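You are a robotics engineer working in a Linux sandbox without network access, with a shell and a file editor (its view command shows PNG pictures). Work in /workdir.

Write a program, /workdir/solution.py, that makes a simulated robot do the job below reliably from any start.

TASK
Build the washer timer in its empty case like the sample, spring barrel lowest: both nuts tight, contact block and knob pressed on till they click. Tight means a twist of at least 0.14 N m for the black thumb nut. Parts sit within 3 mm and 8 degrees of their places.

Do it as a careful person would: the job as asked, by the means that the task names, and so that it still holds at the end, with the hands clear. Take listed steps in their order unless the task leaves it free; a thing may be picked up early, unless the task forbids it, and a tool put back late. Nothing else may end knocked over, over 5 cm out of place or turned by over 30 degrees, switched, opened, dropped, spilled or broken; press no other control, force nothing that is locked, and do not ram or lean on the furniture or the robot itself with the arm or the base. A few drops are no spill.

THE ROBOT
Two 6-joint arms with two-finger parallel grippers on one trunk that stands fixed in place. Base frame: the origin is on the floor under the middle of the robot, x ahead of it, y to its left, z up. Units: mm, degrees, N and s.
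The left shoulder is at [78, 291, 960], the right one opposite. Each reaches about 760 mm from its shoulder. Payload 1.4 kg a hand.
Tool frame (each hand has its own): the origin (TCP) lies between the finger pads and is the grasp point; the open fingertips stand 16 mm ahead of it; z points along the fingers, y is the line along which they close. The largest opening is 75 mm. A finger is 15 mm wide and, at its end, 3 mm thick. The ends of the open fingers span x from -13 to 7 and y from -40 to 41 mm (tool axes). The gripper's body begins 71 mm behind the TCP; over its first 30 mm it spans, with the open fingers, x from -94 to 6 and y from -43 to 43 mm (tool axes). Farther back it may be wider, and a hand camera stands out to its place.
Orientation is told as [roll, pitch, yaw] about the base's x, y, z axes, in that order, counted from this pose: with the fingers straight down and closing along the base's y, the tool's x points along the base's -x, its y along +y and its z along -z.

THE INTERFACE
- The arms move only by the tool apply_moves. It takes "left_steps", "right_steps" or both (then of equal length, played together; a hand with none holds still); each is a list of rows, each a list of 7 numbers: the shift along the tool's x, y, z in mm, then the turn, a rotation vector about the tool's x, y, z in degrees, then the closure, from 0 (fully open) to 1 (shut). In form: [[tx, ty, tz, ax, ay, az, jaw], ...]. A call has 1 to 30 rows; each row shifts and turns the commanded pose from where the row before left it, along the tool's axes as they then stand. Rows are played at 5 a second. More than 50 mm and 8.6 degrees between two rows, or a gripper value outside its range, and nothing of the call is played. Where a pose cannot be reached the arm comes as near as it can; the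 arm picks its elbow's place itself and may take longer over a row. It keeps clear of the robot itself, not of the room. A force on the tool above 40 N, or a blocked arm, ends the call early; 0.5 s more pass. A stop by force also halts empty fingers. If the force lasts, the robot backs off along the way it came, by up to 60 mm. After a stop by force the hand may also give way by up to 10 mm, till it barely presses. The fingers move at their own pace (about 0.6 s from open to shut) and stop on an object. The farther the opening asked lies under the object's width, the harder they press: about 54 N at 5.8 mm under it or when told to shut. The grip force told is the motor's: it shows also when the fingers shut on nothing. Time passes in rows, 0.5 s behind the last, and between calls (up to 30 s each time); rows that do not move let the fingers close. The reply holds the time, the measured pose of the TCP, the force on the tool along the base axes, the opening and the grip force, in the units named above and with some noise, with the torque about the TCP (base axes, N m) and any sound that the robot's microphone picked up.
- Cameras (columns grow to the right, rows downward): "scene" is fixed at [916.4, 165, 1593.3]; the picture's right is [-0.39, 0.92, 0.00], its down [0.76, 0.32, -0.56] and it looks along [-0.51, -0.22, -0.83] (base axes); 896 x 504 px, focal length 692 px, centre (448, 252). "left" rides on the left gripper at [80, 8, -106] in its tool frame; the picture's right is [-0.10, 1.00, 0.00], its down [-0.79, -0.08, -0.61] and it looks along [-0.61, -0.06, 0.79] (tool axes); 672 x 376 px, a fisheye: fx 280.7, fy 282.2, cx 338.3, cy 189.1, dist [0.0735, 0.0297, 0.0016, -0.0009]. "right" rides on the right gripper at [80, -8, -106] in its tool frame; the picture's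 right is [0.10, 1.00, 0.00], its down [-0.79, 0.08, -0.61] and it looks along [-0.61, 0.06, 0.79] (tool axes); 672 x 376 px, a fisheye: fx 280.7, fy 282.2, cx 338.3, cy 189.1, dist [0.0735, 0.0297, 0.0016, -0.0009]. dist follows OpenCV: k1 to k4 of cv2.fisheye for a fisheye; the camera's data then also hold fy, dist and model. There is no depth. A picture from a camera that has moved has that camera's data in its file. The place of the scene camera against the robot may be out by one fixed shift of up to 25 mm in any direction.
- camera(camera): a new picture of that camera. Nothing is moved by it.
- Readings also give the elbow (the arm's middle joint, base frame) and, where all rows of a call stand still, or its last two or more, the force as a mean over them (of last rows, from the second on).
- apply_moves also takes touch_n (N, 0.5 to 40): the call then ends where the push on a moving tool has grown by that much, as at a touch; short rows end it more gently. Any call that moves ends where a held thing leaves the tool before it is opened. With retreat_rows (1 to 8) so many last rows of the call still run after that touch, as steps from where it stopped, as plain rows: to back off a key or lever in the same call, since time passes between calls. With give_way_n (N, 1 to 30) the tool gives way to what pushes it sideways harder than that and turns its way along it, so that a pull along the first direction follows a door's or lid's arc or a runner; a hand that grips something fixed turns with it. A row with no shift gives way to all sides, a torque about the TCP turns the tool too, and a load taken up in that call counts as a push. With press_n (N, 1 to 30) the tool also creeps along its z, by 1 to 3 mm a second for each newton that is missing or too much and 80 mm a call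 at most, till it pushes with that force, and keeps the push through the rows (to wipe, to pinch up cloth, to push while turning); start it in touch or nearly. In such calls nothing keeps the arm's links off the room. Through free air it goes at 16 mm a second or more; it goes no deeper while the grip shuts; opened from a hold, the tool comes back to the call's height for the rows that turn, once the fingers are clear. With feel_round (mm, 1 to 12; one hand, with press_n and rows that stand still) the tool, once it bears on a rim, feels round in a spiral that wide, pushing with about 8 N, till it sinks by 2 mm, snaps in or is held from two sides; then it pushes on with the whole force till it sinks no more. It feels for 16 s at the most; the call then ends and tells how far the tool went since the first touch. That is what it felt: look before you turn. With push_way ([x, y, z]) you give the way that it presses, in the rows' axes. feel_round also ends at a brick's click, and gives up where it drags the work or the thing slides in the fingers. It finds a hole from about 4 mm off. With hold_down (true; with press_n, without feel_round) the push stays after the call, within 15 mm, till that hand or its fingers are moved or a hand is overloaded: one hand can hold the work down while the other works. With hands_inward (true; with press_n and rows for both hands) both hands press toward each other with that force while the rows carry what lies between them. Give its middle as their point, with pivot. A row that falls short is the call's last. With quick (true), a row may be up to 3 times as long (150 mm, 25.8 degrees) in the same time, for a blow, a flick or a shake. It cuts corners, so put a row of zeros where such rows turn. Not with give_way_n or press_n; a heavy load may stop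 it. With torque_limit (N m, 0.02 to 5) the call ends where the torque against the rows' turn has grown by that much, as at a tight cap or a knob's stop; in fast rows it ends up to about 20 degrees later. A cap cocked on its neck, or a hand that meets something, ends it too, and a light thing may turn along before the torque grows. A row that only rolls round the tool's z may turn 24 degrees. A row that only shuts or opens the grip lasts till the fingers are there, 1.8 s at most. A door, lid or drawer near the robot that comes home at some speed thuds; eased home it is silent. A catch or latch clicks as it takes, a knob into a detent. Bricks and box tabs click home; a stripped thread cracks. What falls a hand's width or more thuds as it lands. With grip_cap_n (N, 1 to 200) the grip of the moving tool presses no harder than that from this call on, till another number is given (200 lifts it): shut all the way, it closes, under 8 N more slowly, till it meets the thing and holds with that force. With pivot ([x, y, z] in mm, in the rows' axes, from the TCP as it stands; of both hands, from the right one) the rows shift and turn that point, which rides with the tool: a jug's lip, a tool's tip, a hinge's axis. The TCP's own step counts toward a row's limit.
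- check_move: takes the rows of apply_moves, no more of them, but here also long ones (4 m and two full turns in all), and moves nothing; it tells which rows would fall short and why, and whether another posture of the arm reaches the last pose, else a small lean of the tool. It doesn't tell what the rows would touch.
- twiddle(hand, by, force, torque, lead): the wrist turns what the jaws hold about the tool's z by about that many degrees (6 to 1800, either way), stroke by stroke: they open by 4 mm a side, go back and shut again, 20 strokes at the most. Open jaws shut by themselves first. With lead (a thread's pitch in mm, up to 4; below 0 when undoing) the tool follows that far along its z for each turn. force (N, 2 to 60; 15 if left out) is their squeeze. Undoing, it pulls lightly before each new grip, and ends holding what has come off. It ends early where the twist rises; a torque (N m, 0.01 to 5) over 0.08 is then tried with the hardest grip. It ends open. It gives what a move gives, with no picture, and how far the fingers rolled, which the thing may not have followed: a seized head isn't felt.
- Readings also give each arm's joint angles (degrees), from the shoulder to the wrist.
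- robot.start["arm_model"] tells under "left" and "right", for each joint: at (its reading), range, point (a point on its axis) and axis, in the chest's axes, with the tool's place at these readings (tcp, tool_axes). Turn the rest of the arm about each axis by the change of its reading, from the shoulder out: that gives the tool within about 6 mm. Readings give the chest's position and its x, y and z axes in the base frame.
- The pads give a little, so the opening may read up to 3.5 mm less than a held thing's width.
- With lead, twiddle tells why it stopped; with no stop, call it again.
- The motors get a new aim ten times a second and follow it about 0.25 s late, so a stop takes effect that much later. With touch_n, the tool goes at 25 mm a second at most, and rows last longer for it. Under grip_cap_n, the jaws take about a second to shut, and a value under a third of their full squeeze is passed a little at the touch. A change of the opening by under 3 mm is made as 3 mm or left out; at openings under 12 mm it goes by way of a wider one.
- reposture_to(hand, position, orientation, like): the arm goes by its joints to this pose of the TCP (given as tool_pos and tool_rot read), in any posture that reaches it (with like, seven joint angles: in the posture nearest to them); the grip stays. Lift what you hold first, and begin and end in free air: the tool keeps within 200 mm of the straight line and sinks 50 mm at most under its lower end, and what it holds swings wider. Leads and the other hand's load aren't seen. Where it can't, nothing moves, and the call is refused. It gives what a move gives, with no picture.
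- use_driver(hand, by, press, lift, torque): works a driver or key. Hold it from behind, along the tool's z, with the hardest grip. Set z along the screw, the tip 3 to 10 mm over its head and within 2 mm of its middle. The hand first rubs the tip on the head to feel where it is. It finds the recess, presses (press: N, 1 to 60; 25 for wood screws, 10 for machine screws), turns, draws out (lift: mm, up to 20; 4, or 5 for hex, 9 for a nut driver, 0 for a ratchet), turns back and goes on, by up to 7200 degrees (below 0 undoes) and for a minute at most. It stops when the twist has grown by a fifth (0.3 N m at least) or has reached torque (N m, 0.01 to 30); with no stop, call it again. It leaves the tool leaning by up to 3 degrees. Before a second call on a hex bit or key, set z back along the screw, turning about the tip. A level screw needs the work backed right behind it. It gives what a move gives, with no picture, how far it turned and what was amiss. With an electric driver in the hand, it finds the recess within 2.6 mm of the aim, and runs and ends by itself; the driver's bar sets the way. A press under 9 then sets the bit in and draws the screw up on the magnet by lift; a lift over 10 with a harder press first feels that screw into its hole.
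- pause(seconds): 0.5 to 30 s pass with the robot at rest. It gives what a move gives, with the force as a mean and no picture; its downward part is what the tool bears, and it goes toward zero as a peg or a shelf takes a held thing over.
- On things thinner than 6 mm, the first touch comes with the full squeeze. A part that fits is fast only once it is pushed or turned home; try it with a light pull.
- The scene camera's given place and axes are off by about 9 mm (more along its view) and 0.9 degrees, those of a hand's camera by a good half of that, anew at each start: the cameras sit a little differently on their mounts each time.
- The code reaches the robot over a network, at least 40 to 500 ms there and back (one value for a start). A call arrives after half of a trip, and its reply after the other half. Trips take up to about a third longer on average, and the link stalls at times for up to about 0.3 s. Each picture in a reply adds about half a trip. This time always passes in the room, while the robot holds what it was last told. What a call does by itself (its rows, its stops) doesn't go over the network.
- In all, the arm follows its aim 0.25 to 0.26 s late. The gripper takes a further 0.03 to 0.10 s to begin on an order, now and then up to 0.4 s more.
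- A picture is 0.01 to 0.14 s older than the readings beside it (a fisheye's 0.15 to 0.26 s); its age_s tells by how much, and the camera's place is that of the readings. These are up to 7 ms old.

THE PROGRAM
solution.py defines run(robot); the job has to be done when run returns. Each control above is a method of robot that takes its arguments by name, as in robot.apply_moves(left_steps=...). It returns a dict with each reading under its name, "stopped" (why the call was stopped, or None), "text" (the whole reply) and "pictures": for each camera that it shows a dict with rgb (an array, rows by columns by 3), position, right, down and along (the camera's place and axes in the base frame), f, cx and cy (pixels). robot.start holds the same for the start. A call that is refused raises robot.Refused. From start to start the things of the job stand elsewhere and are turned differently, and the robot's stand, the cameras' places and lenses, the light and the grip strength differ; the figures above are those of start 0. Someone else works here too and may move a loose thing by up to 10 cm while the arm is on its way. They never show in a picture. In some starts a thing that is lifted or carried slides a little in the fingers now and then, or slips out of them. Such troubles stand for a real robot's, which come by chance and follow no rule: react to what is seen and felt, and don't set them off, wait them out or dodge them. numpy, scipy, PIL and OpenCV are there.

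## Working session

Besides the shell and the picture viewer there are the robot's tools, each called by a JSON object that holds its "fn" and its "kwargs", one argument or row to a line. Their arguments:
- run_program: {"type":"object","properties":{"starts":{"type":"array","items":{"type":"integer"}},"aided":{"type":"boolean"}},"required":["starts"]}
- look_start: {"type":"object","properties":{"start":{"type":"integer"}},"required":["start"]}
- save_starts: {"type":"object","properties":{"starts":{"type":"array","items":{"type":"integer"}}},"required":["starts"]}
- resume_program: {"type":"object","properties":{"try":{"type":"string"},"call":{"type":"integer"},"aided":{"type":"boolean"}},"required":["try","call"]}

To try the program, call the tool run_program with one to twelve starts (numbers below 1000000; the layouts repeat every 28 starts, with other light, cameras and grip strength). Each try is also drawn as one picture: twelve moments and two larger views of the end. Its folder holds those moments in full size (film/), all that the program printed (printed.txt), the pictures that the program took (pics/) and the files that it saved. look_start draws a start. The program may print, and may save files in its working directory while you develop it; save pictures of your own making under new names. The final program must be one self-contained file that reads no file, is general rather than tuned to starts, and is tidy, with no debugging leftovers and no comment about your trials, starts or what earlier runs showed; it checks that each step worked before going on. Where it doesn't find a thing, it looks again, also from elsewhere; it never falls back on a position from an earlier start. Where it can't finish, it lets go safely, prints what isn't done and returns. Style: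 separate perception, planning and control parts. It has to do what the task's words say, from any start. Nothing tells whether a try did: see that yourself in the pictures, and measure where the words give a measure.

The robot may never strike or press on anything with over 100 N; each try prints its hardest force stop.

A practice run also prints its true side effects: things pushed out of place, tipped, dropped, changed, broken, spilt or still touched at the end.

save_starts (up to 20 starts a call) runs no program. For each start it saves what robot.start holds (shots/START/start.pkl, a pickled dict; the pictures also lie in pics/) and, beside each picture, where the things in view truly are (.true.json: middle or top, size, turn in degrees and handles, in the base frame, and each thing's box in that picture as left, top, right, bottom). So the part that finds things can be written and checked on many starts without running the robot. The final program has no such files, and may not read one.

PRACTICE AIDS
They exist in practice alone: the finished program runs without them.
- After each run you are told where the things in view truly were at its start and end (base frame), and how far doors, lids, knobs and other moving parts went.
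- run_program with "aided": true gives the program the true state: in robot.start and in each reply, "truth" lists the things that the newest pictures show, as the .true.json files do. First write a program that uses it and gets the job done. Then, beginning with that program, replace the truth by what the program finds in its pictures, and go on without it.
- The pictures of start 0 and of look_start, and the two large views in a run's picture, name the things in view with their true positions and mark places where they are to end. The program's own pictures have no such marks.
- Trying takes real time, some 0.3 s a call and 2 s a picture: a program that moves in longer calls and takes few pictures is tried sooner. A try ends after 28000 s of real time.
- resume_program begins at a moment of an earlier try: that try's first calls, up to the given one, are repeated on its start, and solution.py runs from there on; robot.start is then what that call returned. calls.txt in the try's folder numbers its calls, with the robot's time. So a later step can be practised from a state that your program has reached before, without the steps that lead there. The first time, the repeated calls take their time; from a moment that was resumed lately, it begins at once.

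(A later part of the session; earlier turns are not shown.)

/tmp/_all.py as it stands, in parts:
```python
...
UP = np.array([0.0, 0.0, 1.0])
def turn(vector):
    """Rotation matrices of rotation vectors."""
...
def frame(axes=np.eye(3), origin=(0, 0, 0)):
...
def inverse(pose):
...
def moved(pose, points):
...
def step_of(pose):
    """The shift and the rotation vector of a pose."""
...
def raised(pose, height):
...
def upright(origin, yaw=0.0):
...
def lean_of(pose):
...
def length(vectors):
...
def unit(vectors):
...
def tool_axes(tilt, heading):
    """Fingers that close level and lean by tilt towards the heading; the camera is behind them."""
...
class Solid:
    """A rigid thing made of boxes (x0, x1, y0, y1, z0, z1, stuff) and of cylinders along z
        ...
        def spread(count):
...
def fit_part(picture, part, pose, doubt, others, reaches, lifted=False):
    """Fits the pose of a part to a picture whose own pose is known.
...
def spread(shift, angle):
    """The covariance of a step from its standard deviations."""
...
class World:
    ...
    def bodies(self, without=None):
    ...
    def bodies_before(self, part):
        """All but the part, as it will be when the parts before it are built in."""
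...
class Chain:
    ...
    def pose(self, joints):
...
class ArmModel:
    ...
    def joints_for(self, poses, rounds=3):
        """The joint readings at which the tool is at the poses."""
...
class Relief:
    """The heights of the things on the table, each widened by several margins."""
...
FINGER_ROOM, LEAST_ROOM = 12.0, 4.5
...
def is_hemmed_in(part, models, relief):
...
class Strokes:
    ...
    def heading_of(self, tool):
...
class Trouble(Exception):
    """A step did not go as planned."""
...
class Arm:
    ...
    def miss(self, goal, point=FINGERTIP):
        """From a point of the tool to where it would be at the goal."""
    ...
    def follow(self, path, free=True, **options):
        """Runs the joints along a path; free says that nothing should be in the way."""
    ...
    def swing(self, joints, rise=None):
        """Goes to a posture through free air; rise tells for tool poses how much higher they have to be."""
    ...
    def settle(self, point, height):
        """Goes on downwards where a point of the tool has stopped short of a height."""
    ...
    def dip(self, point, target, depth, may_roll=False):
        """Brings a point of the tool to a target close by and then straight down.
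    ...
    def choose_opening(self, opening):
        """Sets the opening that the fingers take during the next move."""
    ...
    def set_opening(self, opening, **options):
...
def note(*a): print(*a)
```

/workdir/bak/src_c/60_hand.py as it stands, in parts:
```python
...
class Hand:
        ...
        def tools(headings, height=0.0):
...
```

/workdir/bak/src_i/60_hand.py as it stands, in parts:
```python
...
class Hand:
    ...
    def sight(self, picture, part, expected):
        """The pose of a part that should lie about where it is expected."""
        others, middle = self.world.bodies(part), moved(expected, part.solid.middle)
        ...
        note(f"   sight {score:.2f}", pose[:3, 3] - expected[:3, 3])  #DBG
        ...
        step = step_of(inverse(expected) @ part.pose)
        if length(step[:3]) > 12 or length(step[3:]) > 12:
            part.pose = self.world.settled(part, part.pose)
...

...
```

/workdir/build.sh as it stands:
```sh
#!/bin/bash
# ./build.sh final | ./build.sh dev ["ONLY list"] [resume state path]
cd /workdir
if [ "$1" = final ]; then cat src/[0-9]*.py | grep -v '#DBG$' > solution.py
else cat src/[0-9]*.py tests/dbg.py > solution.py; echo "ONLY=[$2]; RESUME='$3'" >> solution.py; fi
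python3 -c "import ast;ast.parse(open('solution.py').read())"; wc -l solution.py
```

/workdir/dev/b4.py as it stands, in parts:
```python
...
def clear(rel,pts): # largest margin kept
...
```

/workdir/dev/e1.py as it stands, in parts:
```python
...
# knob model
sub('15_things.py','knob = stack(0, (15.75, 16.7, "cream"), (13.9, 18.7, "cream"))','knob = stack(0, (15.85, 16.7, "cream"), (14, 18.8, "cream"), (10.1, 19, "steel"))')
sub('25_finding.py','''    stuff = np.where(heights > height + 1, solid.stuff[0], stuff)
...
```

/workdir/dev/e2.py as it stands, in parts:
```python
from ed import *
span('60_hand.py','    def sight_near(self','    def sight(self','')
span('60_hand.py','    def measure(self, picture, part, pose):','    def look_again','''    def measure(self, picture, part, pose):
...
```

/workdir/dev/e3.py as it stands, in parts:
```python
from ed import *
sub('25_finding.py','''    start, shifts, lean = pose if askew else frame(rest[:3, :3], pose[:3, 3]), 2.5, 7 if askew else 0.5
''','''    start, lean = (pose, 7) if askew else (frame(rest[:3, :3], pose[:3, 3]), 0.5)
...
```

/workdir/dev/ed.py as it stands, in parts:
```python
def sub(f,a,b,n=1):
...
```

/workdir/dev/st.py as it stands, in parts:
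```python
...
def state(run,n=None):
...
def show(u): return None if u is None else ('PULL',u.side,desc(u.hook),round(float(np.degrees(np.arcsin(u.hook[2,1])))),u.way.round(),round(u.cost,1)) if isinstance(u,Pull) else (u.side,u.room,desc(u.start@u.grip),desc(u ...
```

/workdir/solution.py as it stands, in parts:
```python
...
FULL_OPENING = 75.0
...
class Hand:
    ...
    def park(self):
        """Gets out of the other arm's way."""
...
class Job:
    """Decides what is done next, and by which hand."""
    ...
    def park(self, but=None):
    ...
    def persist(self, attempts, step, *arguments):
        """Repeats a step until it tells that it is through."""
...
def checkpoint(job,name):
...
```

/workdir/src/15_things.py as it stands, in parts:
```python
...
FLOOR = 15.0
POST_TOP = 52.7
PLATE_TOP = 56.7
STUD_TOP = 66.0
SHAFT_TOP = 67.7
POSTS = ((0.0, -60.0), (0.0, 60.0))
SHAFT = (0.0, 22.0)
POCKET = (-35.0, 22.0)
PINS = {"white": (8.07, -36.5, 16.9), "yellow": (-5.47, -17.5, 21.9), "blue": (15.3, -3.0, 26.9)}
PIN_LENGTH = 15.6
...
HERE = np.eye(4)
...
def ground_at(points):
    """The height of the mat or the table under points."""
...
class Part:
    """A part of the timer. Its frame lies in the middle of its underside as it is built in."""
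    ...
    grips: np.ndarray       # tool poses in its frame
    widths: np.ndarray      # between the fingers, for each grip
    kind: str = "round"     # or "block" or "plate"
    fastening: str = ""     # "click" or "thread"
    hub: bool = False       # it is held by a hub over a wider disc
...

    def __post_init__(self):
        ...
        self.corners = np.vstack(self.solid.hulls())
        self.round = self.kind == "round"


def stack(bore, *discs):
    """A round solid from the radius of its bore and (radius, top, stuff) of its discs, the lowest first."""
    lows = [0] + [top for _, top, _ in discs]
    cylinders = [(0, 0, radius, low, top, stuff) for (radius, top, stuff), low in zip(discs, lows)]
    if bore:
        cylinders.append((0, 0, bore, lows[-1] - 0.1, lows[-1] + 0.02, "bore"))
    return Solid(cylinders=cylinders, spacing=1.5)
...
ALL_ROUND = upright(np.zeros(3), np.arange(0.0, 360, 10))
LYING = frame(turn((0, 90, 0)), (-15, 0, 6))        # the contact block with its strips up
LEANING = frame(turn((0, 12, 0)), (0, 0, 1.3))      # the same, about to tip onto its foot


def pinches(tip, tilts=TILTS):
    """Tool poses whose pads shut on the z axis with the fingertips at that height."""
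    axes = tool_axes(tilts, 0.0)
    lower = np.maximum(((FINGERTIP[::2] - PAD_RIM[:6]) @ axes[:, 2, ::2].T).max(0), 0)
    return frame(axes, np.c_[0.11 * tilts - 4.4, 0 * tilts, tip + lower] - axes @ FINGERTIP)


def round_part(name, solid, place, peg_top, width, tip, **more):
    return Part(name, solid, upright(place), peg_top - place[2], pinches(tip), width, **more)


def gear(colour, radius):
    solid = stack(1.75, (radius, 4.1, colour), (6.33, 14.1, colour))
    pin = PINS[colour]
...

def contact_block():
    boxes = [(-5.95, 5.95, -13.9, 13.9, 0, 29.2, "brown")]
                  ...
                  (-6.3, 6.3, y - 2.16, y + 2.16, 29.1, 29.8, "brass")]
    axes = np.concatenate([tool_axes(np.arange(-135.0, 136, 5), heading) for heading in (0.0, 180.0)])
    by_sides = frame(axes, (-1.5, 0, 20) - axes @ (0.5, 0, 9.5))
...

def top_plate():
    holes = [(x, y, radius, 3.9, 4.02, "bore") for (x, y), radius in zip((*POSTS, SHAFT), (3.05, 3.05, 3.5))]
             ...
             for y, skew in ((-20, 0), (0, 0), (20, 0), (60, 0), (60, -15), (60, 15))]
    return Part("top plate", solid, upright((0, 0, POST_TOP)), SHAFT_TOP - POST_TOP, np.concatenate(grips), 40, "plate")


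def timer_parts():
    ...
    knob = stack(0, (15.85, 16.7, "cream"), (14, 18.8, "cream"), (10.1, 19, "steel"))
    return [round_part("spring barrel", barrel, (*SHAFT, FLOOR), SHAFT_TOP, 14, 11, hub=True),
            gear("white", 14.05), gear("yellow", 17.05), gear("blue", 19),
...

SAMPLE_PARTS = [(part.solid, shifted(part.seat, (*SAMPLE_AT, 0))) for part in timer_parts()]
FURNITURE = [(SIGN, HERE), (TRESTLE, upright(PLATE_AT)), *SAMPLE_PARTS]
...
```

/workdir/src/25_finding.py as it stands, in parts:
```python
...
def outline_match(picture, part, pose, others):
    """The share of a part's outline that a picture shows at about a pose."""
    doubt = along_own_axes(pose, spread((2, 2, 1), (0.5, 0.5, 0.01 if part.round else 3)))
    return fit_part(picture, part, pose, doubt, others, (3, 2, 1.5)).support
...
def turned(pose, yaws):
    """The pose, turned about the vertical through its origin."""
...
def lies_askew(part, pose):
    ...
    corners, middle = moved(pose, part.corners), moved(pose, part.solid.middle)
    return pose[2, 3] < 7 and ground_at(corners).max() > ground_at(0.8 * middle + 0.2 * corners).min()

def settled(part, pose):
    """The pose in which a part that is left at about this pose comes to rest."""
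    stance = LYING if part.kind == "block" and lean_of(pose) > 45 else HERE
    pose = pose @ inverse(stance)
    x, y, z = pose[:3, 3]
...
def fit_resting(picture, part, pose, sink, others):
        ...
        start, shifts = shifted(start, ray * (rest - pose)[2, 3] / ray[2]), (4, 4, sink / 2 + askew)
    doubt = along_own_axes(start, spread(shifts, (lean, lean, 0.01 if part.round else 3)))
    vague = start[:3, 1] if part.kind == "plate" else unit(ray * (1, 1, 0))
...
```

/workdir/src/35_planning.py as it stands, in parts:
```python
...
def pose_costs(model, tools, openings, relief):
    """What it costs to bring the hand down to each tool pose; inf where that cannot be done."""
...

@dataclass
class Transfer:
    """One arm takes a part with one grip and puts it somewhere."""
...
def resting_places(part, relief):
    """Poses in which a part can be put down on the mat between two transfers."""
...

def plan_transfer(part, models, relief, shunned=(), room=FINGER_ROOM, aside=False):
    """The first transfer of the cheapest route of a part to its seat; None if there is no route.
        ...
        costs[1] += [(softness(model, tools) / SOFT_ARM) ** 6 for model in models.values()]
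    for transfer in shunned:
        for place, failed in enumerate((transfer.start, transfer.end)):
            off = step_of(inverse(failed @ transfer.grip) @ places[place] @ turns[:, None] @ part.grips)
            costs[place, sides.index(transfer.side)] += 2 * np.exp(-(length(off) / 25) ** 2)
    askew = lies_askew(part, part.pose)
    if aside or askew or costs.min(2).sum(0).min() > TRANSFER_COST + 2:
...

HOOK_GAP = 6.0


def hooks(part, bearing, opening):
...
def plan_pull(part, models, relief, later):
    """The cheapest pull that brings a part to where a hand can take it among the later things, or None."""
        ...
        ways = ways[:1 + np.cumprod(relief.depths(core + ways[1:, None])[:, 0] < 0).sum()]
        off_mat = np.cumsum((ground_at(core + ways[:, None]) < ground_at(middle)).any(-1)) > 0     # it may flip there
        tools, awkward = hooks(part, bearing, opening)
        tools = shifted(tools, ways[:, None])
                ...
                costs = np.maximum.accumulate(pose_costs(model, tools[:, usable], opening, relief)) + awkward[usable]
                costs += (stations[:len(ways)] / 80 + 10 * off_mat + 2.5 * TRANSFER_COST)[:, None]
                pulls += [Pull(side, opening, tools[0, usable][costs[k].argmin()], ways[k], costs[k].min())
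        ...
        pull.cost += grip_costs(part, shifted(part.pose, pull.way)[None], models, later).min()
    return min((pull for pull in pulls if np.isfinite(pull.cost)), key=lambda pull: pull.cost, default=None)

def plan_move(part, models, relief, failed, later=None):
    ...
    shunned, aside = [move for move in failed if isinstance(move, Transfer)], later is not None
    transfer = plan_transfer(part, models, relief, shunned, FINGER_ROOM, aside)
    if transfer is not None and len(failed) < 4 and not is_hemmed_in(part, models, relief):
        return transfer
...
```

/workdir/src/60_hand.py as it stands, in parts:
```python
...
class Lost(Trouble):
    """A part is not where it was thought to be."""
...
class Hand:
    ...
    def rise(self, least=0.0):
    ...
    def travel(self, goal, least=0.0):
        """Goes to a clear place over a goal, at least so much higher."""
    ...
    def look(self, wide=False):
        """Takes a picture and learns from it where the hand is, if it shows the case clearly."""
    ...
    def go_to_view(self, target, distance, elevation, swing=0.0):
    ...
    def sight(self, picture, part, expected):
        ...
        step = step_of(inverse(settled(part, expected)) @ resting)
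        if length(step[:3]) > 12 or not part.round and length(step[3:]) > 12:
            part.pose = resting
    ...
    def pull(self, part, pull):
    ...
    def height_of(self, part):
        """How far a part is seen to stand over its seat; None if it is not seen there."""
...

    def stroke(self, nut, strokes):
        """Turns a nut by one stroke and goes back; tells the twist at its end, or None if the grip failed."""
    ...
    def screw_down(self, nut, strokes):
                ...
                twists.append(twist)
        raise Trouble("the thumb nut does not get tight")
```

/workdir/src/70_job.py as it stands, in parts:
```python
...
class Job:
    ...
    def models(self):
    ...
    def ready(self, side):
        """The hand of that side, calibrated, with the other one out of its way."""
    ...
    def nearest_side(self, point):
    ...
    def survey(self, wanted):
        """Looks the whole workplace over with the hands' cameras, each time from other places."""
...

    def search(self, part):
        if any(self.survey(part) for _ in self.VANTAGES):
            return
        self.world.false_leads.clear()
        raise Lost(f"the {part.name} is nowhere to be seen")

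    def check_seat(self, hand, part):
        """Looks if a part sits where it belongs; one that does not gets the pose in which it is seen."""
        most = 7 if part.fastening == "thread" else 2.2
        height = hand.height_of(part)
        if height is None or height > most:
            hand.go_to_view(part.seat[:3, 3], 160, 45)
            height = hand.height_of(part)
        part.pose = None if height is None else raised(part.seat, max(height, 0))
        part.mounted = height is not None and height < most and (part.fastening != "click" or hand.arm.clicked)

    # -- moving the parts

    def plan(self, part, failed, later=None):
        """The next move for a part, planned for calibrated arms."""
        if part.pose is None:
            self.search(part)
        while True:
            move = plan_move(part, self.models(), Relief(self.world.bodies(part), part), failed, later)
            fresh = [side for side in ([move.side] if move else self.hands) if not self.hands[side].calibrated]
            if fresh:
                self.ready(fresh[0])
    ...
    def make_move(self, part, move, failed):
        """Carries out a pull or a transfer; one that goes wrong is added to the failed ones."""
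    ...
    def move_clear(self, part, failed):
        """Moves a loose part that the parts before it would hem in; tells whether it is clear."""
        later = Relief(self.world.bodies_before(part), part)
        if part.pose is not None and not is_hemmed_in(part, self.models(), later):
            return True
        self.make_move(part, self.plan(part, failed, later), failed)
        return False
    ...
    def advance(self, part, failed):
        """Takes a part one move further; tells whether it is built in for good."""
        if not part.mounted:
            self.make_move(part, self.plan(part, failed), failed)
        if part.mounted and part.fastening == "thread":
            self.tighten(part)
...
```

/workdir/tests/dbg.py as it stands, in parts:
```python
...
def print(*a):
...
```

View /workdir/v/a.png

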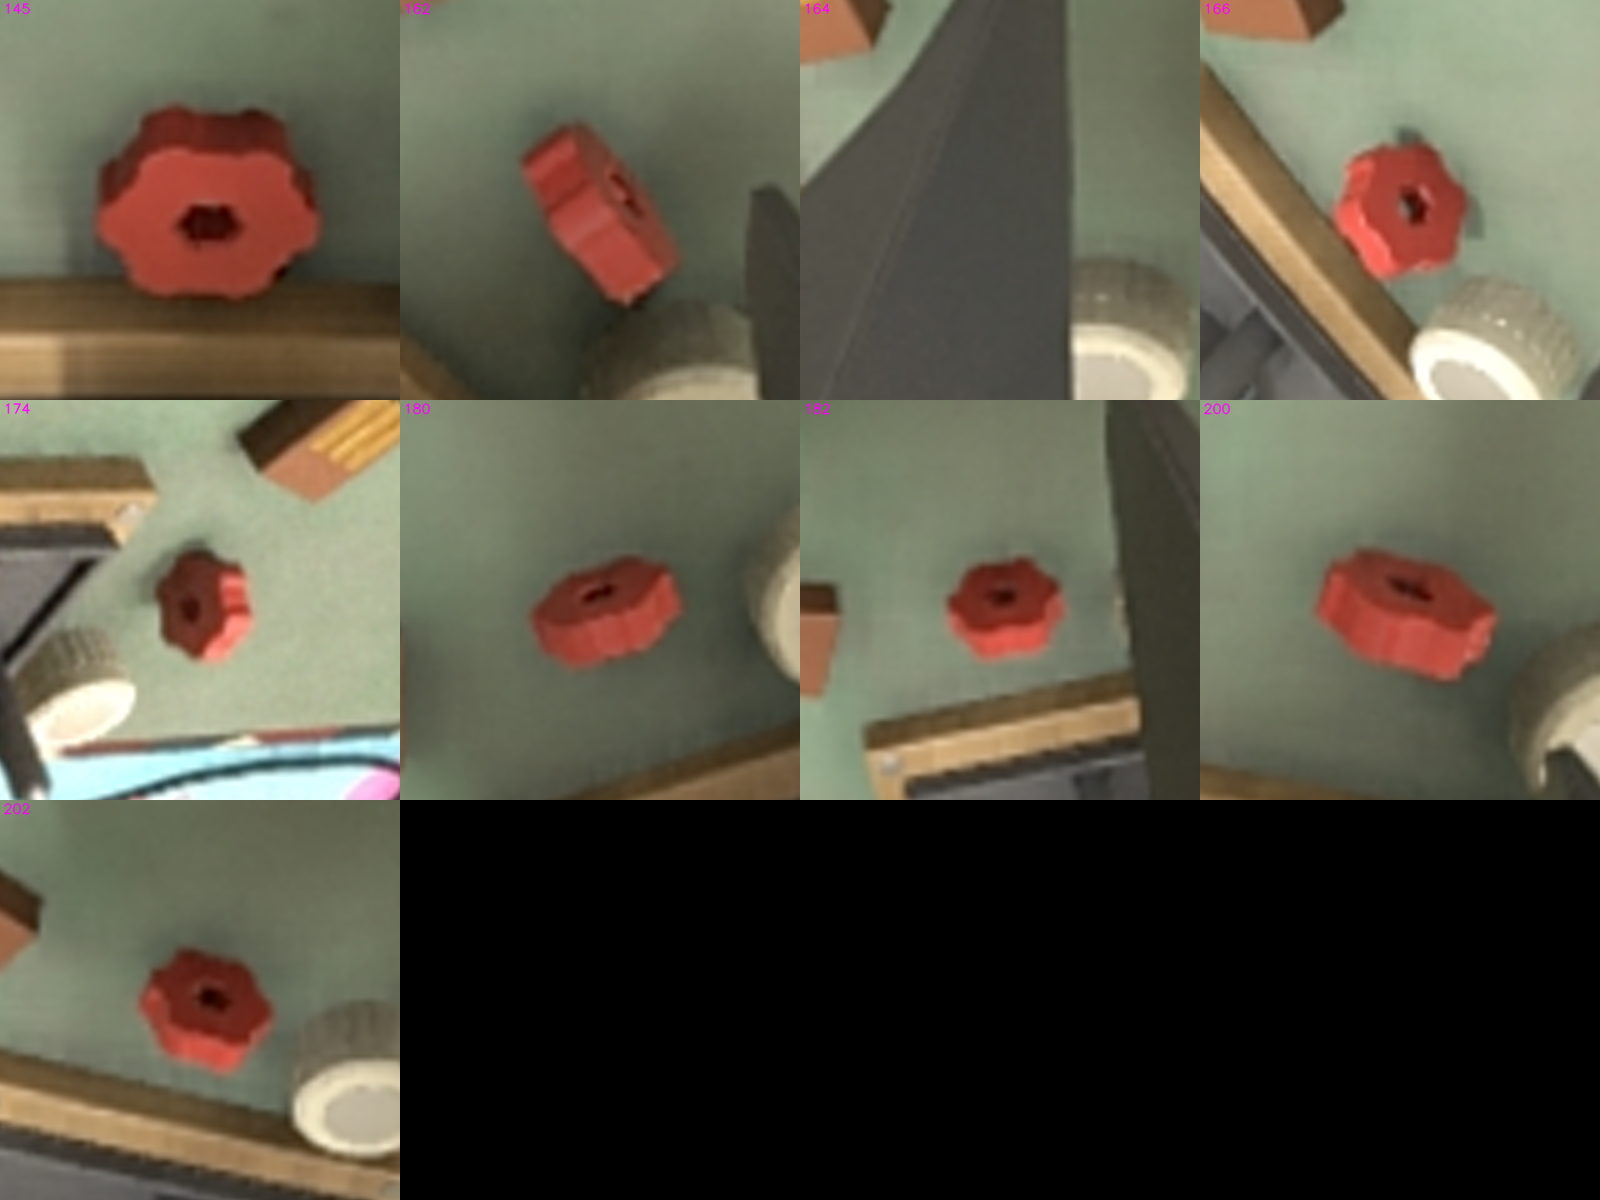

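```bash
cd /workdir; cp -r src bak/src_j; cd dev; cat ed.py; python - <<'E'
from ed import *
# --- 1: nut strokes
span('60_hand.py','    def stroke(self, nut, strokes):','        raise Trouble("the thumb nut does not get tight")','''    def stroke(self, nut, strokes, angle):
        """Turns a nut by one stroke and goes back; tells the twist at its end, or None if the grip failed.

        A nut that stands fast can roll out of the fingers; that counts as an endless twist.
        """
        arm, width, axis = self.arm, nut.widths[0], inverse(strokes.grip)[:3, 3]
        arm.dip(axis, nut.seat[:3, 3] + 6 * UP, 6, may_roll=True)
        arm.settle(axis, nut.seat[2, 3])
        arm.set_opening(0)
        m0, w = moved(arm.tool, axis) - nut.seat[:3, 3], arm.opening  #DBG
        twist, arc = None, arm.model.joints_for(strokes.arc(strokes.first, strokes.first - angle))
        if -5.5 < arm.opening - width < 3:
            if arm.follow(arc[1:], free=False, quick=True):
                twist = arm.reply[f"{arm.side}_wrist_torque"][2]
            elif "left the tool" in arm.reply["text"] and length(arm.miss(nut.seat @ strokes.grip, axis)[:2]) > 8:
                twist = np.inf
        note("  stroke", m0, w, moved(arm.tool, axis) - nut.seat[:3, 3], f"at {strokes.heading_of(arm.tool):.0f}", "M", arm.reply[arm.side + "_wrist_torque"], arm.reply[arm.side + "_grasp_force"], twist)  #DBG
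        arm.set_opening(width + FINGER_ROOM)
        back = raised(strokes.arc(strokes.heading_of(arm.tool), strokes.first), 18)
        arm.follow(arm.model.joints_for(np.concatenate([raised(back[:1], -9), back])), quick=True)
        return twist

    def screw_down(self, nut, strokes):
        """Turns a nut until it lies on the plate and the fingers slip on it at their hardest grip."""
        arm, span = self.arm, strokes.first - strokes.last
        arm.choose_opening(nut.widths[0] + FINGER_ROOM)
        self.travel(strokes.tools(strokes.last))
        for heading in (strokes.last, strokes.last + span / 2):
            arm.swing(arm.model.joints_for(raised(strokes.tools(heading), 25)))
            self.look()
        arm.follow(arm.model.joints_for(raised(strokes.arc(strokes.last + span / 2, strokes.first), 18)))
        free, hard, failed, turns, down_at = [], 0, 0, 0, np.inf
        for count in range(int(12 * 360 / span)):
            if hard > 2 or failed or count % 5 == 0:
                height = self.height_of(nut)
                down_at = min(down_at, turns) if height < (2 if hard else 1.1) else np.inf
                if turns >= down_at + (0 if hard > 2 else 2.5):
                    return self.rise(least=30)
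            angle = min(span, 70) if hard else span
            twist = self.stroke(nut, strokes, angle)
            failed = failed + 1 if twist is None else 0
            if failed > 4:
                break
            if not failed:
                turns += angle / 360
                hard = hard + 1 if twist > (np.median(free) if len(free) > 3 else 0.1) + self.HARD_TWIST else 0
                free += [] if hard else [twist]
        raise Trouble("the thumb nut does not get tight")''')
E
sed -n '/def height_of/,$p' ../src/60_hand.py
```

```text
def sub(f,a,b,n=1):
    f='/workdir/src/'+f if '/' not in f else f
    s=open(f).read(); assert a in s,(f,a); open(f,'w').write(s.replace(a,b) if n==0 else s.replace(a,b,n))
def span(f,a,b,new):
    """replace from marker a up to (not including) marker b"""
    f='/workdir/src/'+f if '/' not in f else f
    s=open(f).read(); i=s.index(a); j=s.index(b,i) if b else len(s); open(f,'w').write(s[:i]+new+s[j:])
    def height_of(self, part):
        """How far a part is seen to stand over its seat; None if it is not seen there."""
        picture, others = self.look(), self.world.bodies(part)
        doubt = spread((0.4, 0.4, 1.5), (1.5, 1.5, 0.3))
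        fits = [fit_part(picture, part, raised(part.seat, height), doubt, others, (4, 3, 2, 1.5))
                for height in np.arange(0, part.entry + 1, 2.5)]
        fit = max(fits, key=lambda fit: fit.support * fit.count)
        height = fit.pose[2, 3] - part.seat[2, 3]
        note(f"  check {fit.support:.2f}/{fit.count} height {height:.1f} lean {lean_of(fit.pose):.0f}", *(f"{f.support:.1f}" for f in fits[:8]))  #DBG
        return height if fit.support > 0.38 and fit.count > 15 else None

    def stroke(self, nut, strokes, angle):
        """Turns a nut by one stroke and goes back; tells the twist at its end, or None if the grip failed.

        A nut that stands fast can roll out of the fingers; that counts as an endless twist.
        """
        arm, width, axis = self.arm, nut.widths[0], inverse(strokes.grip)[:3, 3]
        arm.dip(axis, nut.seat[:3, 3] + 6 * UP, 6, may_roll=True)
        arm.settle(axis, nut.seat[2, 3])
        arm.set_opening(0)
        m0, w = moved(arm.tool, axis) - nut.seat[:3, 3], arm.opening  #DBG
        twist, arc = None, arm.model.joints_for(strokes.arc(strokes.first, strokes.first - angle))
        if -5.5 < arm.opening - width < 3:
            if arm.follow(arc[1:], free=False, quick=True):
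                twist = arm.reply[f"{arm.side}_wrist_torque"][2]
            elif "left the tool" in arm.reply["text"] and length(arm.miss(nut.seat @ strokes.grip, axis)[:2]) > 8:
                twist = np.inf
        note("  stroke", m0, w, moved(arm.tool, axis) - nut.seat[:3, 3], f"at {strokes.heading_of(arm.tool):.0f}", "M", arm.reply[arm.side + "_wrist_torque"], arm.reply[arm.side + "_grasp_force"], twist)  #DBG
        arm.set_opening(width + FINGER_ROOM)
        back = raised(strokes.arc(strokes.heading_of(arm.tool), strokes.first), 18)
        arm.follow(arm.model.joints_for(np.concatenate([raised(back[:1], -9), back])), quick=True)
        return twist

    def screw_down(self, nut, strokes):
        """Turns a nut until it lies on the plate and the fingers slip on it at their hardest grip."""
        arm, span = self.arm, strokes.first - strokes.last
        arm.choose_opening(nut.widths[0] + FINGER_ROOM)
        self.travel(strokes.tools(strokes.last))
        for heading in (strokes.last, strokes.last + span / 2):
            arm.swing(arm.model.joints_for(raised(strokes.tools(heading), 25)))
            self.look()
        arm.follow(arm.model.joints_for(raised(strokes.arc(strokes.last + span / 2, strokes.first), 18)))
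        free, hard, failed, turns, down_at = [], 0, 0, 0, np.inf
        for count in range(int(12 * 360 / span)):
            if hard > 2 or failed or count % 5 == 0:
                height = self.height_of(nut)
                down_at = min(down_at, turns) if height < (2 if hard else 1.1) else np.inf
                if turns >= down_at + (0 if hard > 2 else 2.5):
                    return self.rise(least=30)
            angle = min(span, 70) if hard else span
            twist = self.stroke(nut, strokes, angle)
            failed = failed + 1 if twist is None else 0
            if failed > 4:
                break
            if not failed:
                turns += angle / 360
                hard = hard + 1 if twist > (np.median(free) if len(free) > 3 else 0.1) + self.HARD_TWIST else 0
                free += [] if hard else [twist]
        raise Trouble("the thumb nut does not get tight")        raise Trouble("the thumb nut does not get tight")
```

```bash
cd /workdir/dev; python - <<'E'
from ed import *
sub('60_hand.py','''tight")        raise Trouble("the thumb nut does not get tight")''','''tight")''')
span('60_hand.py','    def height_of(self, part):','    def stroke(','''    def height_of(self, part):
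        """How far a part is seen to stand over its seat; inf if the picture does not tell."""
        picture, others = self.look(), self.world.bodies(part)
        doubt = spread((0.4, 0.4, 1.5), (1.5, 1.5, 0.3))
        fits = [fit_part(picture, part, raised(part.seat, height), doubt, others, (4, 3, 2, 1.5))
                for height in np.arange(0, part.entry + 1, 2.5)]
        fit = max(fits, key=lambda fit: fit.support * fit.count ** 0.25)
        height, oblique = fit.pose[2, 3] - part.seat[2, 3], unit((picture.pose - fit.pose)[:3, 3])[2] < 0.95
        note(f"  check {fit.support:.2f}/{fit.count} height {height:.1f} lean {lean_of(fit.pose):.0f} ray {unit((picture.pose - fit.pose)[:3, 3])[2]:.2f}", *(f"{f.support:.1f}" for f in fits[:8]))  #DBG
        return height if oblique and fit.support > 0.38 and fit.count > 15 else np.inf

''')
span('70_job.py','    def search(self, part):','    # -- moving the parts','''    def search(self, part):
        """Looks for a part all over the workplace, and on its seat, where it may have fallen."""
        for _, swing in self.VANTAGES:
            if not self.survey(part):
                hand = self.ready(self.nearest_side(part.seat[:3, 3]))
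                hand.go_to_view(part.seat[:3, 3], 160, 45, swing)
                self.take_height(hand, part, hand.height_of(part))
            if part.pose is not None:
                return
        self.world.false_leads.clear()
        raise Lost(f"the {part.name} is nowhere to be seen")

    @staticmethod
    def take_height(hand, part, height):
        """Notes whether a part that is seen so high over its seat sits there, or else where it is."""
        part.pose = raised(part.seat, max(height, 0)) if np.isfinite(height) else None
        part.mounted = height < {"": 2.2, "click": 2.2 if hand.arm.clicked else -np.inf, "thread": 7}[part.fastening]

    def check_seat(self, hand, part):
        """Looks if a part sits where it belongs, if need be from a second place."""
        self.take_height(hand, part, hand.height_of(part))
        if not part.mounted:
            hand.go_to_view(part.seat[:3, 3], 160, 45)
            self.take_height(hand, part, hand.height_of(part))

''')
sub('70_job.py','''        if part.pose is None:
            self.search(part)
        while True:''','''        while True:''')
sub('70_job.py','''        later = Relief(self.world.bodies_before(part), part)
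        if part.pose is not None and not is_hemmed_in(part, self.models(), later):
            return True
''','''        if part.pose is None:
            self.search(part)
        later = Relief(self.world.bodies_before(part), part)
        if part.mounted or not is_hemmed_in(part, self.models(), later):
            return True
''')
sub('70_job.py','''        if not part.mounted:
            self.make_move(part, self.plan(part, failed), failed)
''','''        if part.pose is None:
            self.search(part)
        if not part.mounted:
            self.make_move(part, self.plan(part, failed), failed)
''')
E
grep -h "check " /workdir/runs/029*/notes.txt | wc -l
```

```text
327
```

```bash
cd /workdir/dev; cat c14b.py; cat st.py; cat lib.py | head -40; grep -n "==\|>>" ../runs/029_start98/notes.txt | head -30
```

```text
exec(open('st.py').read())
job=state('027_start70',240); W=job.world; models=job.models()
for q in W.parts[:7]: q.pose=q.seat; q.mounted=True
p=[q for q in W.parts if q.name=='thumb nut' and q.pose[0,3]>60][0]
print(p.pose[:3,3],models['left'].shoulder_at,models['left'].state[6:12])
src=open('/workdir/src/35_planning.py').read()
for lim in (23,):
    exec(src[src.index('def strain'):src.index('def softness')].replace('elbow > 23',f'elbow > {lim}'))
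    for x in (72,70,68,66,65):
        p.pose=upright((x,-73.5,0)); rel=Relief(W.bodies(p),p)
        out=[]
        for room in (12,4.5,-2):
            t=plan_transfer(p,models,rel,(),room)
            out.append(None if t is None else (desc(t.start@t.grip),round(t.cost),round(models['left'].joints_for(t.start@t.grip)[2])))
        u=plan_pull(p,models,rel,rel)
        print(lim,x,out,show(u),None if u is None else round(models['left'].joints_for(u.hook)[2]))
"""load a saved job state"""
exec(open('/workdir/dev/plans.py').read().split("if __name__")[0])
def state(run,n=None):
    fs=sorted(glob.glob(f'/workdir/runs/{run}/state_*.pkl'),key=lambda f:int(f.split('_')[-1][:-4])); f=fs[-1] if n is None else [f for f in fs if int(f.split('_')[-1][:-4])<=n][-1]
    class U(pickle.Unpickler):
        def persistent_load(s,k): return None if k[0]=='robot' else globals()[k[1]]
    job,n=U(open(f,'rb')).load(); fresh=timer_parts()
    for p,q in zip(job.world.parts,fresh): q.pose,q.done,q.mounted,q.score=p.pose,p.done,p.mounted,0
    job.world.parts=fresh
    return job
def show(u): return None if u is None else ('PULL',u.side,desc(u.hook),round(float(np.degrees(np.arcsin(u.hook[2,1])))),u.way.round(),round(u.cost,1)) if isinstance(u,Pull) else (u.side,u.room,desc(u.start@u.grip),desc(u.end@u.grip),u.grip[:2,3].round(),'seat' if u.final else u.end[:2,3],round(u.cost,1))
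"""dev: load the source parts as one namespace"""
import glob,sys,pickle,json,os,time
_src=''.join(open(f).read() for f in sorted(glob.glob('/workdir/src/[0-9]*.py')))+'\ndef note(*a): print(*a)\n'
open('/tmp/_all.py','w').write(_src)
exec(compile(_src,'/tmp/_all.py','exec'))
np.set_printoptions(suppress=True,precision=2,linewidth=200)
def start_of(s): return pickle.load(open(f'/workdir/shots/{s}/start.pkl','rb'))
def rpy2R(r): return Rotation.from_euler('xyz',r,degrees=True).as_matrix()@FINGERS_DOWN
def read_pose(r,h): return frame(rpy2R(r[h+'_tool_rot']),r[h+'_tool_pos'])
def draw(pic,pts=(),scale=2,box=None,im=None,col=(255,0,0),g=0.8,r=14):
    H,W=pic.image.shape[:2]; box=np.array(box if box is not None else (0,0,W,H)).astype(int)
    if im is None:
        M=np.array([[scale,0,(0.5-box[0])*scale-.5],[0,scale,(0.5-box[1])*scale-.5]],float)
        im=cv2.warpAffine((255*pic.image**g).astype(np.uint8),M,(int((box[2]-box[0])*scale),int((box[3]-box[1])*scale)),flags=cv2.INTER_CUBIC)
    for u in pts:
        q=(u-box[:2]+.5)*scale-.5
        if np.abs(q).max()<5000: cv2.circle(im,(int(round(q[0]*16)),int(round(q[1]*16))),r,col,-1,cv2.LINE_AA,4)
    return im
def sheet(ims,cols,path='/workdir/v/a.png'):
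    h=max(i.shape[0] for i in ims); w=max(i.shape[1] for i in ims); n=-(-len(ims)//cols)
    out=np.zeros((n*h,cols*w,3),np.uint8)
    for k,i in enumerate(ims): out[k//cols*h:k//cols*h+i.shape[0],k%cols*w:k%cols*w+i.shape[1]]=i
    cv2.imwrite(path,out[...,::-1])
def label(im,t): cv2.putText(im,str(t),(3,13),cv2.FONT_HERSHEY_SIMPLEX,.45,(255,0,255),1,cv2.LINE_AA); return im
def load(run):
    L=pickle.load(open(f'/workdir/runs/{run}/log.pkl','rb'))
    for n,kw,r,ps in L['log']:
        for p in ps.values(): p['enc']=p['rgb']
    return L
def picture_of(p): return Picture({**p,'rgb':cv2.imdecode(p['enc'],1)})
18:35|128 == spring barrel left 5 [-112.0 -80.0 0.0] 35/-70 [0.0 22.0 15.0] 35/-80 12.0
40:56|166 == white gear left 5 [-112.0 184.0 0.0] 35/-60 [8.1 -36.5 16.9] 35/-70 12.0
67:79|210 == yellow gear left 5 [-139.0 31.0 0.0] 35/-70 [-5.5 -17.5 21.9] 35/-30 12.0
89:97|243 == blue gear left 9 [-19.0 302.0 -3.0] 10/-30 [40.0 130.0 0.0] 10/-40 12.0
103:105|261 >> the blue gear is not between the fingers
112:125|343 == blue gear left 6 [19.0 390.0 -3.0] 30/0 [15.3 -3.0 26.9] 30/-70 12.0
134:144|377 == brass gear left 3 [-28.0 144.0 0.0] 20/-50 [0.0 22.0 31.8] 20/-60 12.0
156:163|412 == switch cam left 4 [37.0 330.0 -3.0] 25/-30 [0.0 22.0 41.7] 25/-60 12.0
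178:182|450 == contact block left 12 [77.9 257.6 6.0] 40/-30 [-140.0 220.0 1.3] -38/-140 12.0
193:199|493 == contact block left 5 [-140.0 219.1 0.0] -10/-140 [-35.0 22.0 15.0] -10/-180 12.0
197:201|496 >> the contact block is not where it was seen
206:219|579 == contact block left 12 [-135.4 221.4 6.0] 40/-140 [-140.0 220.0 1.3] -38/-140 12.0
223:240|620 == contact block left 5 [-140.0 221.1 0.0] -10/-140 [-35.0 22.0 15.0] -10/-180 12.0
264:285|731 == thumb nut PULL left 32 [72.0 -73.0 0.0] 47/-100 [14.6 82.7 0.0]
291:308|777 >> the thumb nut is not where it was seen
316:361|941 >> the thumb nut is nowhere to be seen
341:415|1127 >> the thumb nut is nowhere to be seen
366:469|1312 >> the thumb nut is nowhere to be seen
391:523|1494 >> the thumb nut is nowhere to be seen
416:577|1682 >> the thumb nut is nowhere to be seen
441:631|1864 >> the thumb nut is nowhere to be seen
442:631|1864 == top plate right 11 [-107.1 -193.7 10.0] 40/-75 [-10.0 170.0 0.0] 40/5 12.0
457:648|1918 == top plate left 4 [-8.6 172.4 0.0] 30/-10 [0.0 0.0 52.7] 30/-90 12.0
462:653|1929 >> the top plate lies elsewhere
463:654|1932 == top plate left 4 [-4.0 157.0 0.0] 30/-22 [0.0 0.0 52.7] 30/-90 12.0
487:676|1973 == thumb nut left 6 [-87.0 254.0 0.0] 40/-20 [0.0 -60.0 56.7] 40/-60 12.0
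605:934|2515 >> the thumb nut is nowhere to be seen
614:953|2583 == thumb nut left 5 [92.0 -21.0 -3.0] 40/-70 [0.0 60.0 56.7] 40/-60 12.0
669:1031|2780 >> the thumb nut is nowhere to be seen
694:1085|2948 >> the thumb nut is nowhere to be seen
```

```bash
cd /workdir/dev; python - <<'E'
from ed import *
# --- 3: pulls over the mat's edge
sub('35_planning.py','''        off_mat = np.cumsum((ground_at(core + ways[:, None]) < ground_at(middle)).any(-1)) > 0     # it may flip there
''','''        over_edge = np.maximum.accumulate(np.mean(ground_at(core + ways[:, None]) != ground_at(middle), -1))
''')
sub('35_planning.py','10 * off_mat +','FLIPPING_COST * over_edge +')
sub('35_planning.py','HOOK_GAP = 6.0\n','HOOK_GAP = 6.0\nFLIPPING_COST = 30.0    # a part that is drawn over the edge of the mat may flip\n')

# --- stances
sub('15_things.py','''    widths: np.ndarray      # between the fingers, for each grip
''','''    widths: np.ndarray      # between the fingers, for each grip
    stances: list           # its poses at rest on level ground, the usual one first
''')
sub('15_things.py','''        self.round = self.kind == "round"
''','''        self.round = self.kind == "round"

    def is_toppled(self, pose):
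        return self.round and lean_of(pose) > 45

    def has_heading(self, pose):
        """Tells whether a turn about the vertical would show."""
        return not self.round or abs(pose[2, 2]) < 0.9
''')
span('15_things.py','LYING = frame(','def pinches','''LYING = frame(turn((0, 90, 0)), (-15, 0, 6))        # the contact block with its strips up
LEANING = frame(turn((0, 12, 0)), (0, 0, 1.3))      # the same, about to tip onto its foot


def leaning(solid, lean):
    """The pose in which a solid leans by that much and touches the ground."""
    axes = turn((0, lean, 0))
    return frame(axes, -(solid.points @ axes[2]).min() * UP - axes @ solid.middle * (1, 1, 0))


def grips_all_round(point, most):
    """Tool poses that close along y on a point, tilted by up to so much either way."""
    axes = np.concatenate([tool_axes(np.arange(-most, most + 1.0, 5), heading) for heading in (0.0, 180.0)])
    return frame(axes, point - axes @ (0.5, 0, 9.5))


''')
span('15_things.py','def round_part(','def contact_block','''def round_part(name, solid, leans, place, peg_top, width, tip, **more):
    stances = [leaning(solid, lean) for lean in (0, *leans)]
    return Part(name, solid, upright(place), peg_top - place[2], pinches(tip), width, stances, **more)


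def gear(colour, radius):
    solid = stack(1.75, (radius, 4.1, colour), (6.33, 14.1, colour))
    pin, on_rim_and_hub = PINS[colour], 180 - np.degrees(np.arctan2(10, radius - 5.5))
    return round_part(f"{colour} gear", solid, (on_rim_and_hub, 180), pin, pin[2] + PIN_LENGTH, 13, 5.5,
                      hub=True, teeth=2.2, ripple=0.3)


''')
span('15_things.py','    axes = np.concatenate([tool_axes(np.arange(-135.0','def top_plate','''    solid, by_sides = Solid(boxes, spacing=1.5), grips_all_round((-1.5, 0, 20), 135)
    by_ends = np.concatenate([inverse(LYING) @ upright((0, 0, 0), heading) @ pinches(3) for heading in (-90, 90)])
    widths = [28] * len(by_sides) + [30] * len(by_ends)
    return Part("contact block", solid, upright((*POCKET, FLOOR)), 5.8, np.concatenate([by_sides, by_ends]), widths,
                [LYING, HERE, leaning(solid, -90)], "block", "click")


''')
sub('15_things.py','''    return Part("top plate", solid, upright((0, 0, POST_TOP)), SHAFT_TOP - POST_TOP, np.concatenate(grips), 40, "plate")''',
'''    return Part("top plate", solid, upright((0, 0, POST_TOP)), SHAFT_TOP - POST_TOP, np.concatenate(grips), 40,
                [HERE], "plate")''')
span('15_things.py','    return [round_part("spring barrel"','SAMPLE_PARTS','''    return [round_part("spring barrel", barrel, (90, 180), (*SHAFT, FLOOR), SHAFT_TOP, 14, 11, hub=True),
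            gear("white", 14.05), gear("yellow", 17.05), gear("blue", 19),
            round_part("brass gear", brass, (180,), (*SHAFT, 31.8), SHAFT_TOP, 15, 4.1,
                       hub=True, teeth=2.2, ripple=0.2),
            round_part("switch cam", cam, (90,), (*SHAFT, 41.7), SHAFT_TOP, 25, 1.5, ripple=0.8),
            contact_block(), top_plate(),
            *(round_part("thumb nut", nut, (90, 180), (*post, PLATE_TOP), STUD_TOP, 20, 3, fastening="thread")
              for post in POSTS),
            round_part("knob", knob, (90, 180), (*SHAFT, PLATE_TOP + 2.1), SHAFT_TOP, 32, 8, fastening="click")]


''')

# --- finding
sub('25_finding.py','(0.5, 0.5, 0.01 if part.round else 3)','(0.5, 0.5, 3 if part.has_heading(pose) else 0.01)')
sub('25_finding.py','(lean, lean, 0.01 if part.round else 3)','(lean, lean, 3 if part.has_heading(rest) else 0.01)')
sub('25_finding.py','''    return pose[2, 3] < 7 and ground_at(corners)''','''    return corners[:, 2].min() < 7 and ground_at(corners)''')
sub('25_finding.py','''    stance = LYING if part.kind == "block" and lean_of(pose) > 45 else HERE
''','''    stance = max(part.stances, key=lambda stance: stance[2, :3] @ pose[2, :3])
''')

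# --- planning
sub('35_planning.py','''@dataclass
class Pull:''','''def plan_righting(part, models, relief, shunned=(), lean=None):
    """A transfer that takes a toppled part by its rim and tips it back as far as it can; None if there is none."""
    _, _, radius, low, high = max(part.solid.cylinders, key=lambda cylinder: cylinder[2])
    grips, width = grips_all_round((0, 0, (low + high) / 2), 180), 2 * (radius + part.ripple) + part.teeth
    starts = turned(part.pose, np.arange(0.0, 360, 360 if part.has_heading(part.pose) else 15))
    leans = np.maximum(lean_of(part.pose) - np.array([70, 85, 100]), 0)
    if lean is not None: leans = np.array([lean] * 3)  #DBG
    stances = ALL_ROUND[::3, None] @ np.array([leaning(part.solid, lean) for lean in leans])
    ends = (resting_places(part, relief)[:, None, None] @ stances).reshape(-1, 4, 4)
    transfers = []
    for side, model in models.items():
        taking = pose_costs(model, starts[:, None] @ grips, width + FINGER_ROOM, relief)
        taking += shunning(shunned, side, starts[:, None] @ grips)
        for grip, costs in zip(grips, taking.T):
            if np.isfinite(costs.min()):
                putting = pose_costs(model, ends @ grip, width + FINGER_ROOM, relief) + lean_of(ends) / 4
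                transfers.append(Transfer(side, grip, width, FINGER_ROOM, starts[costs.argmin()],
                                          ends[putting.argmin()], False, costs.min() + putting.min()))
    return cheapest(transfers)


@dataclass
class Pull:''')
sub('35_planning.py','''def plan_transfer(''','''def shunning(shunned, side, tools):
    """What it adds to the cost of tool poses that transfers have gone wrong near them."""
    failed = [place @ move.grip for move in shunned if move.side == side for place in (move.start, move.end)]
    return sum(2 * np.exp(-(length(step_of(inverse(tool) @ tools)) / 25) ** 2) for tool in failed)


def cheapest(moves):
    return min((move for move in moves if np.isfinite(move.cost)), key=lambda move: move.cost, default=None)


def plan_transfer(''')
span('35_planning.py','    for transfer in shunned:\n','    askew = lies_askew','''    for k, side in enumerate(sides):
        costs[:, k] += shunning(shunned, side, places[:, None, None] @ turns[:, None] @ part.grips)
''')
sub('35_planning.py','''    return min((pull for pull in pulls if np.isfinite(pull.cost)), key=lambda pull: pull.cost, default=None)''','''    return cheapest(pulls)''')
sub('35_planning.py','''    transfer = plan_transfer(part, models, relief, shunned, FINGER_ROOM, aside)
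''','''    if part.is_toppled(part.pose):
        return plan_righting(part, models, relief, shunned)
    transfer = plan_transfer(part, models, relief, shunned, FINGER_ROOM, aside)
''')
sub('60_hand.py','if length(step[:3]) > 12 or not part.round and length(step[3:]) > 12:','if length(step[:3]) > 12 or length(step[3:]) > 12:')
E
cat > c14c.py <<'E'
exec(open('st.py').read())
job=state('029_start98',285); W=job.world; models=job.models()
for q in W.parts[:7]: q.pose=q.seat; q.mounted=True
p=[q for q in W.parts if q.name=='thumb nut' and q.pose[0,3]>60][0]
for x in (73,72,70,68):
    p.pose=upright((x,-73.5,0)); rel=Relief(W.bodies(p),p)
    print(x,show(plan_pull(p,models,rel,rel)),[show(plan_transfer(p,models,rel,(),room,True)) for room in (12,4.5,-2)])
job=state('029_start98',35); W=job.world; models=job.models()
for p in W.parts:
    if p.round:
        keep=p.pose
        for st in p.stances[1:]:
            p.pose=upright(keep[:3,3],30)@st; t=time.time()
            u=plan_righting(p,models,Relief(W.bodies(p),p)); print(p.name,round(lean_of(st)),show(u),u and round(lean_of(u.end)),f'{time.time()-t:.1f}s')
        p.pose=keep
E
python c14c.py
```

```text
73 ('PULL', 'left', '47/-100', 16, array([  0., 165.,   0.]), np.float64(35.9)) [None, None, ('left', 4.5, '50/-95', '50/-75', array([-8.,  0.]), array([-140.,   70.]), np.float64(40.8))]
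72 ('PULL', 'left', '47/-100', 16, array([  0., 165.,   0.]), np.float64(37.4)) [None, None, ('left', 4.5, '50/-95', '50/-75', array([-8.,  0.]), array([-140.,   70.]), np.float64(43.1))]
70 ('PULL', 'left', '43/-95', 16, array([ 7., 84.,  0.]), np.float64(51.5)) [None, None, None]
68 ('PULL', 'left', '47/-105', 16, array([ 7., 84.,  0.]), np.float64(51.9)) [None, None, None]Traceback (most recent call last):
  File "/workdir/dev/c14c.py", line 13, in <module>
    p.pose=upright(keep[:3,3],30)@st; t=time.time()
                   ~~~~^^^^^^
TypeError: 'NoneType' object is not subscriptable
```

```bash
cd /workdir/dev; sed -i "s/job=state('029_start98',35)/job=state('029_start98',56)/; s/    if p.round:/    if p.round and not p.mounted:/" c14c.py; sed -i '2,7d' c14c.py; python c14c.py
```

```text
white gear 131 ('left', 12.0, '46/-150', '-39/-120', array([-10.,   0.]), array([-142.52,  255.64]), np.float64(18.3)) 46 0.3s
white gear 180 ('left', 12.0, '45/-60', '-40/-120', array([-6.,  0.]), array([-143.52,  253.91]), np.float64(29.5)) 95 0.8s
yellow gear 139 ('left', 12.0, '44/-150', '-41/-150', array([-9.,  0.]), array([-144.95,  237.14]), np.float64(20.3)) 54 0.3s
yellow gear 180 ('left', 12.0, '45/-75', '-40/-150', array([-6.,  0.]), array([-146.09,  236.48]), np.float64(29.3)) 95 0.6s
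blue gear 143 ('left', 12.0, '-38/30', '47/-60', array([-9.,  0.]), array([-93.01, 115.21]), np.float64(20.5)) 58 0.2s
blue gear 180 ('left', 12.0, '-35/15', '50/-60', array([-6.,  0.]), array([-93.52, 116.09]), np.float64(29.6)) 95 0.5s
brass gear 180 ('left', 12.0, '-35/-165', '50/-60', array([-6.,  0.]), array([-62.45, 154.24]), np.float64(29.2)) 95 0.4s
switch cam 90 ('left', 12.0, '-20/30', '50/-60', array([-9.,  0.]), array([-90.67, 111.16]), np.float64(11.5)) 20 0.1s
thumb nut 90 ('left', 12.0, '-30/30', '40/-60', array([-8.,  0.]), array([-91.02, 111.77]), np.float64(8.5)) 20 0.3s
thumb nut 180 ('left', 12.0, '-30/-105', '40/-60', array([-5.,  0.]), array([-92.83, 114.9 ]), np.float64(30.8)) 110 0.5s
thumb nut 90 None None 0.1s
thumb nut 180 None None 0.1s
knob 90 ('left', 12.0, '-40/30', '45/-60', array([-7.,  0.]), array([-50.41, 210.72]), np.float64(8.1)) 5 0.3s
knob 180 ('left', 12.0, '45/-45', '-40/-150', array([-6.,  0.]), array([-148.2 ,  235.27]), np.float64(29.5)) 95 0.4s
```

```bash
cd /workdir/dev; python - <<'E'
from ed import *
sub('35_planning.py','''    leans = np.maximum(lean_of(part.pose) - np.array([70, 85, 100]), 0)
    if lean is not None: leans = np.array([lean] * 3)  #DBG
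    stances = ALL_ROUND[::3, None] @ np.array([leaning(part.solid, lean) for lean in leans])
''','''    leans = np.maximum(lean_of(part.pose) - np.arange(70, 101, 10), 0)
    stances = ALL_ROUND[::3, None] @ raised(np.array([leaning(part.solid, lean) for lean in leans]), 2)
''')
sub('35_planning.py','shunned=(), lean=None):','shunned=()):')
sub('35_planning.py','lean_of(ends) / 4','lean_of(ends) / 2.5')
E
python c14c.py
cat > /workdir/tests/topple.py <<'E'

def topple_plan(part, models, relief, leans, grips, width):
    starts = turned(part.pose, np.arange(0.0, 360, 360 if part.has_heading(part.pose) else 15))
    stances = ALL_ROUND[::3, None] @ raised(np.array([leaning(part.solid, lean) for lean in leans]), 2)
    ends = (resting_places(part, relief)[:, None, None] @ stances).reshape(-1, 4, 4)
    transfers = []
    for side, model in models.items():
        taking = pose_costs(model, starts[:, None] @ grips, width + FINGER_ROOM, relief)
        for grip, costs in zip(grips, taking.T):
            if np.isfinite(costs.min()) and len(ends):
                putting = pose_costs(model, ends @ grip, width + FINGER_ROOM, relief) - lean_of(ends) / 2.5
                transfers.append(Transfer(side, grip, width, FINGER_ROOM, starts[costs.argmin()], ends[putting.argmin()], False, costs.min() + putting.min()))
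    return cheapest(transfers)
def _build(self):
    self.persist(2, self.find_case)
    self.survey(self.world.parts[0])
    for side in self.hands: self.ready(side)
    done=[]
    for part in self.world.parts:
        if not part.round or part.pose is None: continue
        grips=np.concatenate([part.grips, upright((0,0,0),180)@part.grips])
        leans=(90,95,100,105) if 'gear' in part.name else (85,90)
        move=topple_plan(part,self.models(),Relief(self.world.bodies(part),part),leans,grips,part.widths[0])
        if move is None: note('no topple',part.name); continue
        self.make_move(part,move,[]); done.append(part)
        if part.pose is None: part.pose=move.end
        hand=self.ready(move.side); hand.look()
        hand.arm.choose_opening(FULL_OPENING)
        try: hand.go_to_view(moved(part.pose,part.solid.middle),160,62); hand.look()
        except Trouble as t: print(t)
    for part in done: part.pose=None
    self.world.survey=lambda *a:None
    for k in range(3): self.survey(self.world.parts[0])
    del self.world.survey
    self.park()
    checkpoint(self,'toppled')
Job.build=_build
E
cd /workdir; ./build.sh dev; cat tests/topple.py >> solution.py
```

```text
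white gear 131 ('left', 12.0, '-36/30', '44/-60', array([-10.,   0.]), array([-92.73, 174.72]), np.float64(24.9)) 51 0.4s
white gear 180 ('left', 12.0, '-40/-150', '50/-60', array([-6.,  0.]), array([-93.53, 176.11]), np.float64(44.2)) 90 0.9s
yellow gear 139 ('left', 12.0, '-34/30', '46/-60', array([-9.,  0.]), array([-93.03, 115.24]), np.float64(28.3)) 59 0.3s
yellow gear 180 ('left', 12.0, '-40/-180', '50/-60', array([-6.,  0.]), array([-93.53, 116.11]), np.float64(43.7)) 90 0.7s
blue gear 143 ('left', 12.0, '-38/30', '52/-60', array([-9.,  0.]), array([-92.83, 114.91]), np.float64(29.6)) 53 0.3s
blue gear 180 ('left', 12.0, '-40/30', '50/-60', array([-6.,  0.]), array([-93.53, 116.11]), np.float64(43.9)) 90 0.5s
brass gear 180 ('left', 12.0, '45/-45', '-45/-150', array([-6.,  0.]), array([-144.25,  237.54]), np.float64(43.3)) 90 0.5s
switch cam 90 ('left', 12.0, '-20/30', '50/-60', array([-9.,  0.]), array([-90.67, 111.16]), np.float64(14.5)) 20 0.1s
thumb nut 90 ('left', 12.0, '-35/30', '45/-60', array([-7.,  0.]), array([-90.51, 110.89]), np.float64(9.0)) 10 0.3s
thumb nut 180 ('left', 12.0, '-35/-150', '45/-60', array([-6.,  0.]), array([-92.96, 115.13]), np.float64(44.9)) 100 0.7s
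thumb nut 90 None None 0.1s
thumb nut 180 None None 0.1s
knob 90 ('left', 12.0, '-35/30', '45/-60', array([-7.,  0.]), array([-50.82, 211.43]), np.float64(8.7)) 10 0.3s
knob 180 ('left', 12.0, '-40/15', '50/-60', array([-6.,  0.]), array([-94.75, 118.23]), np.float64(44.2)) 90 0.5s
2583 solution.py
```

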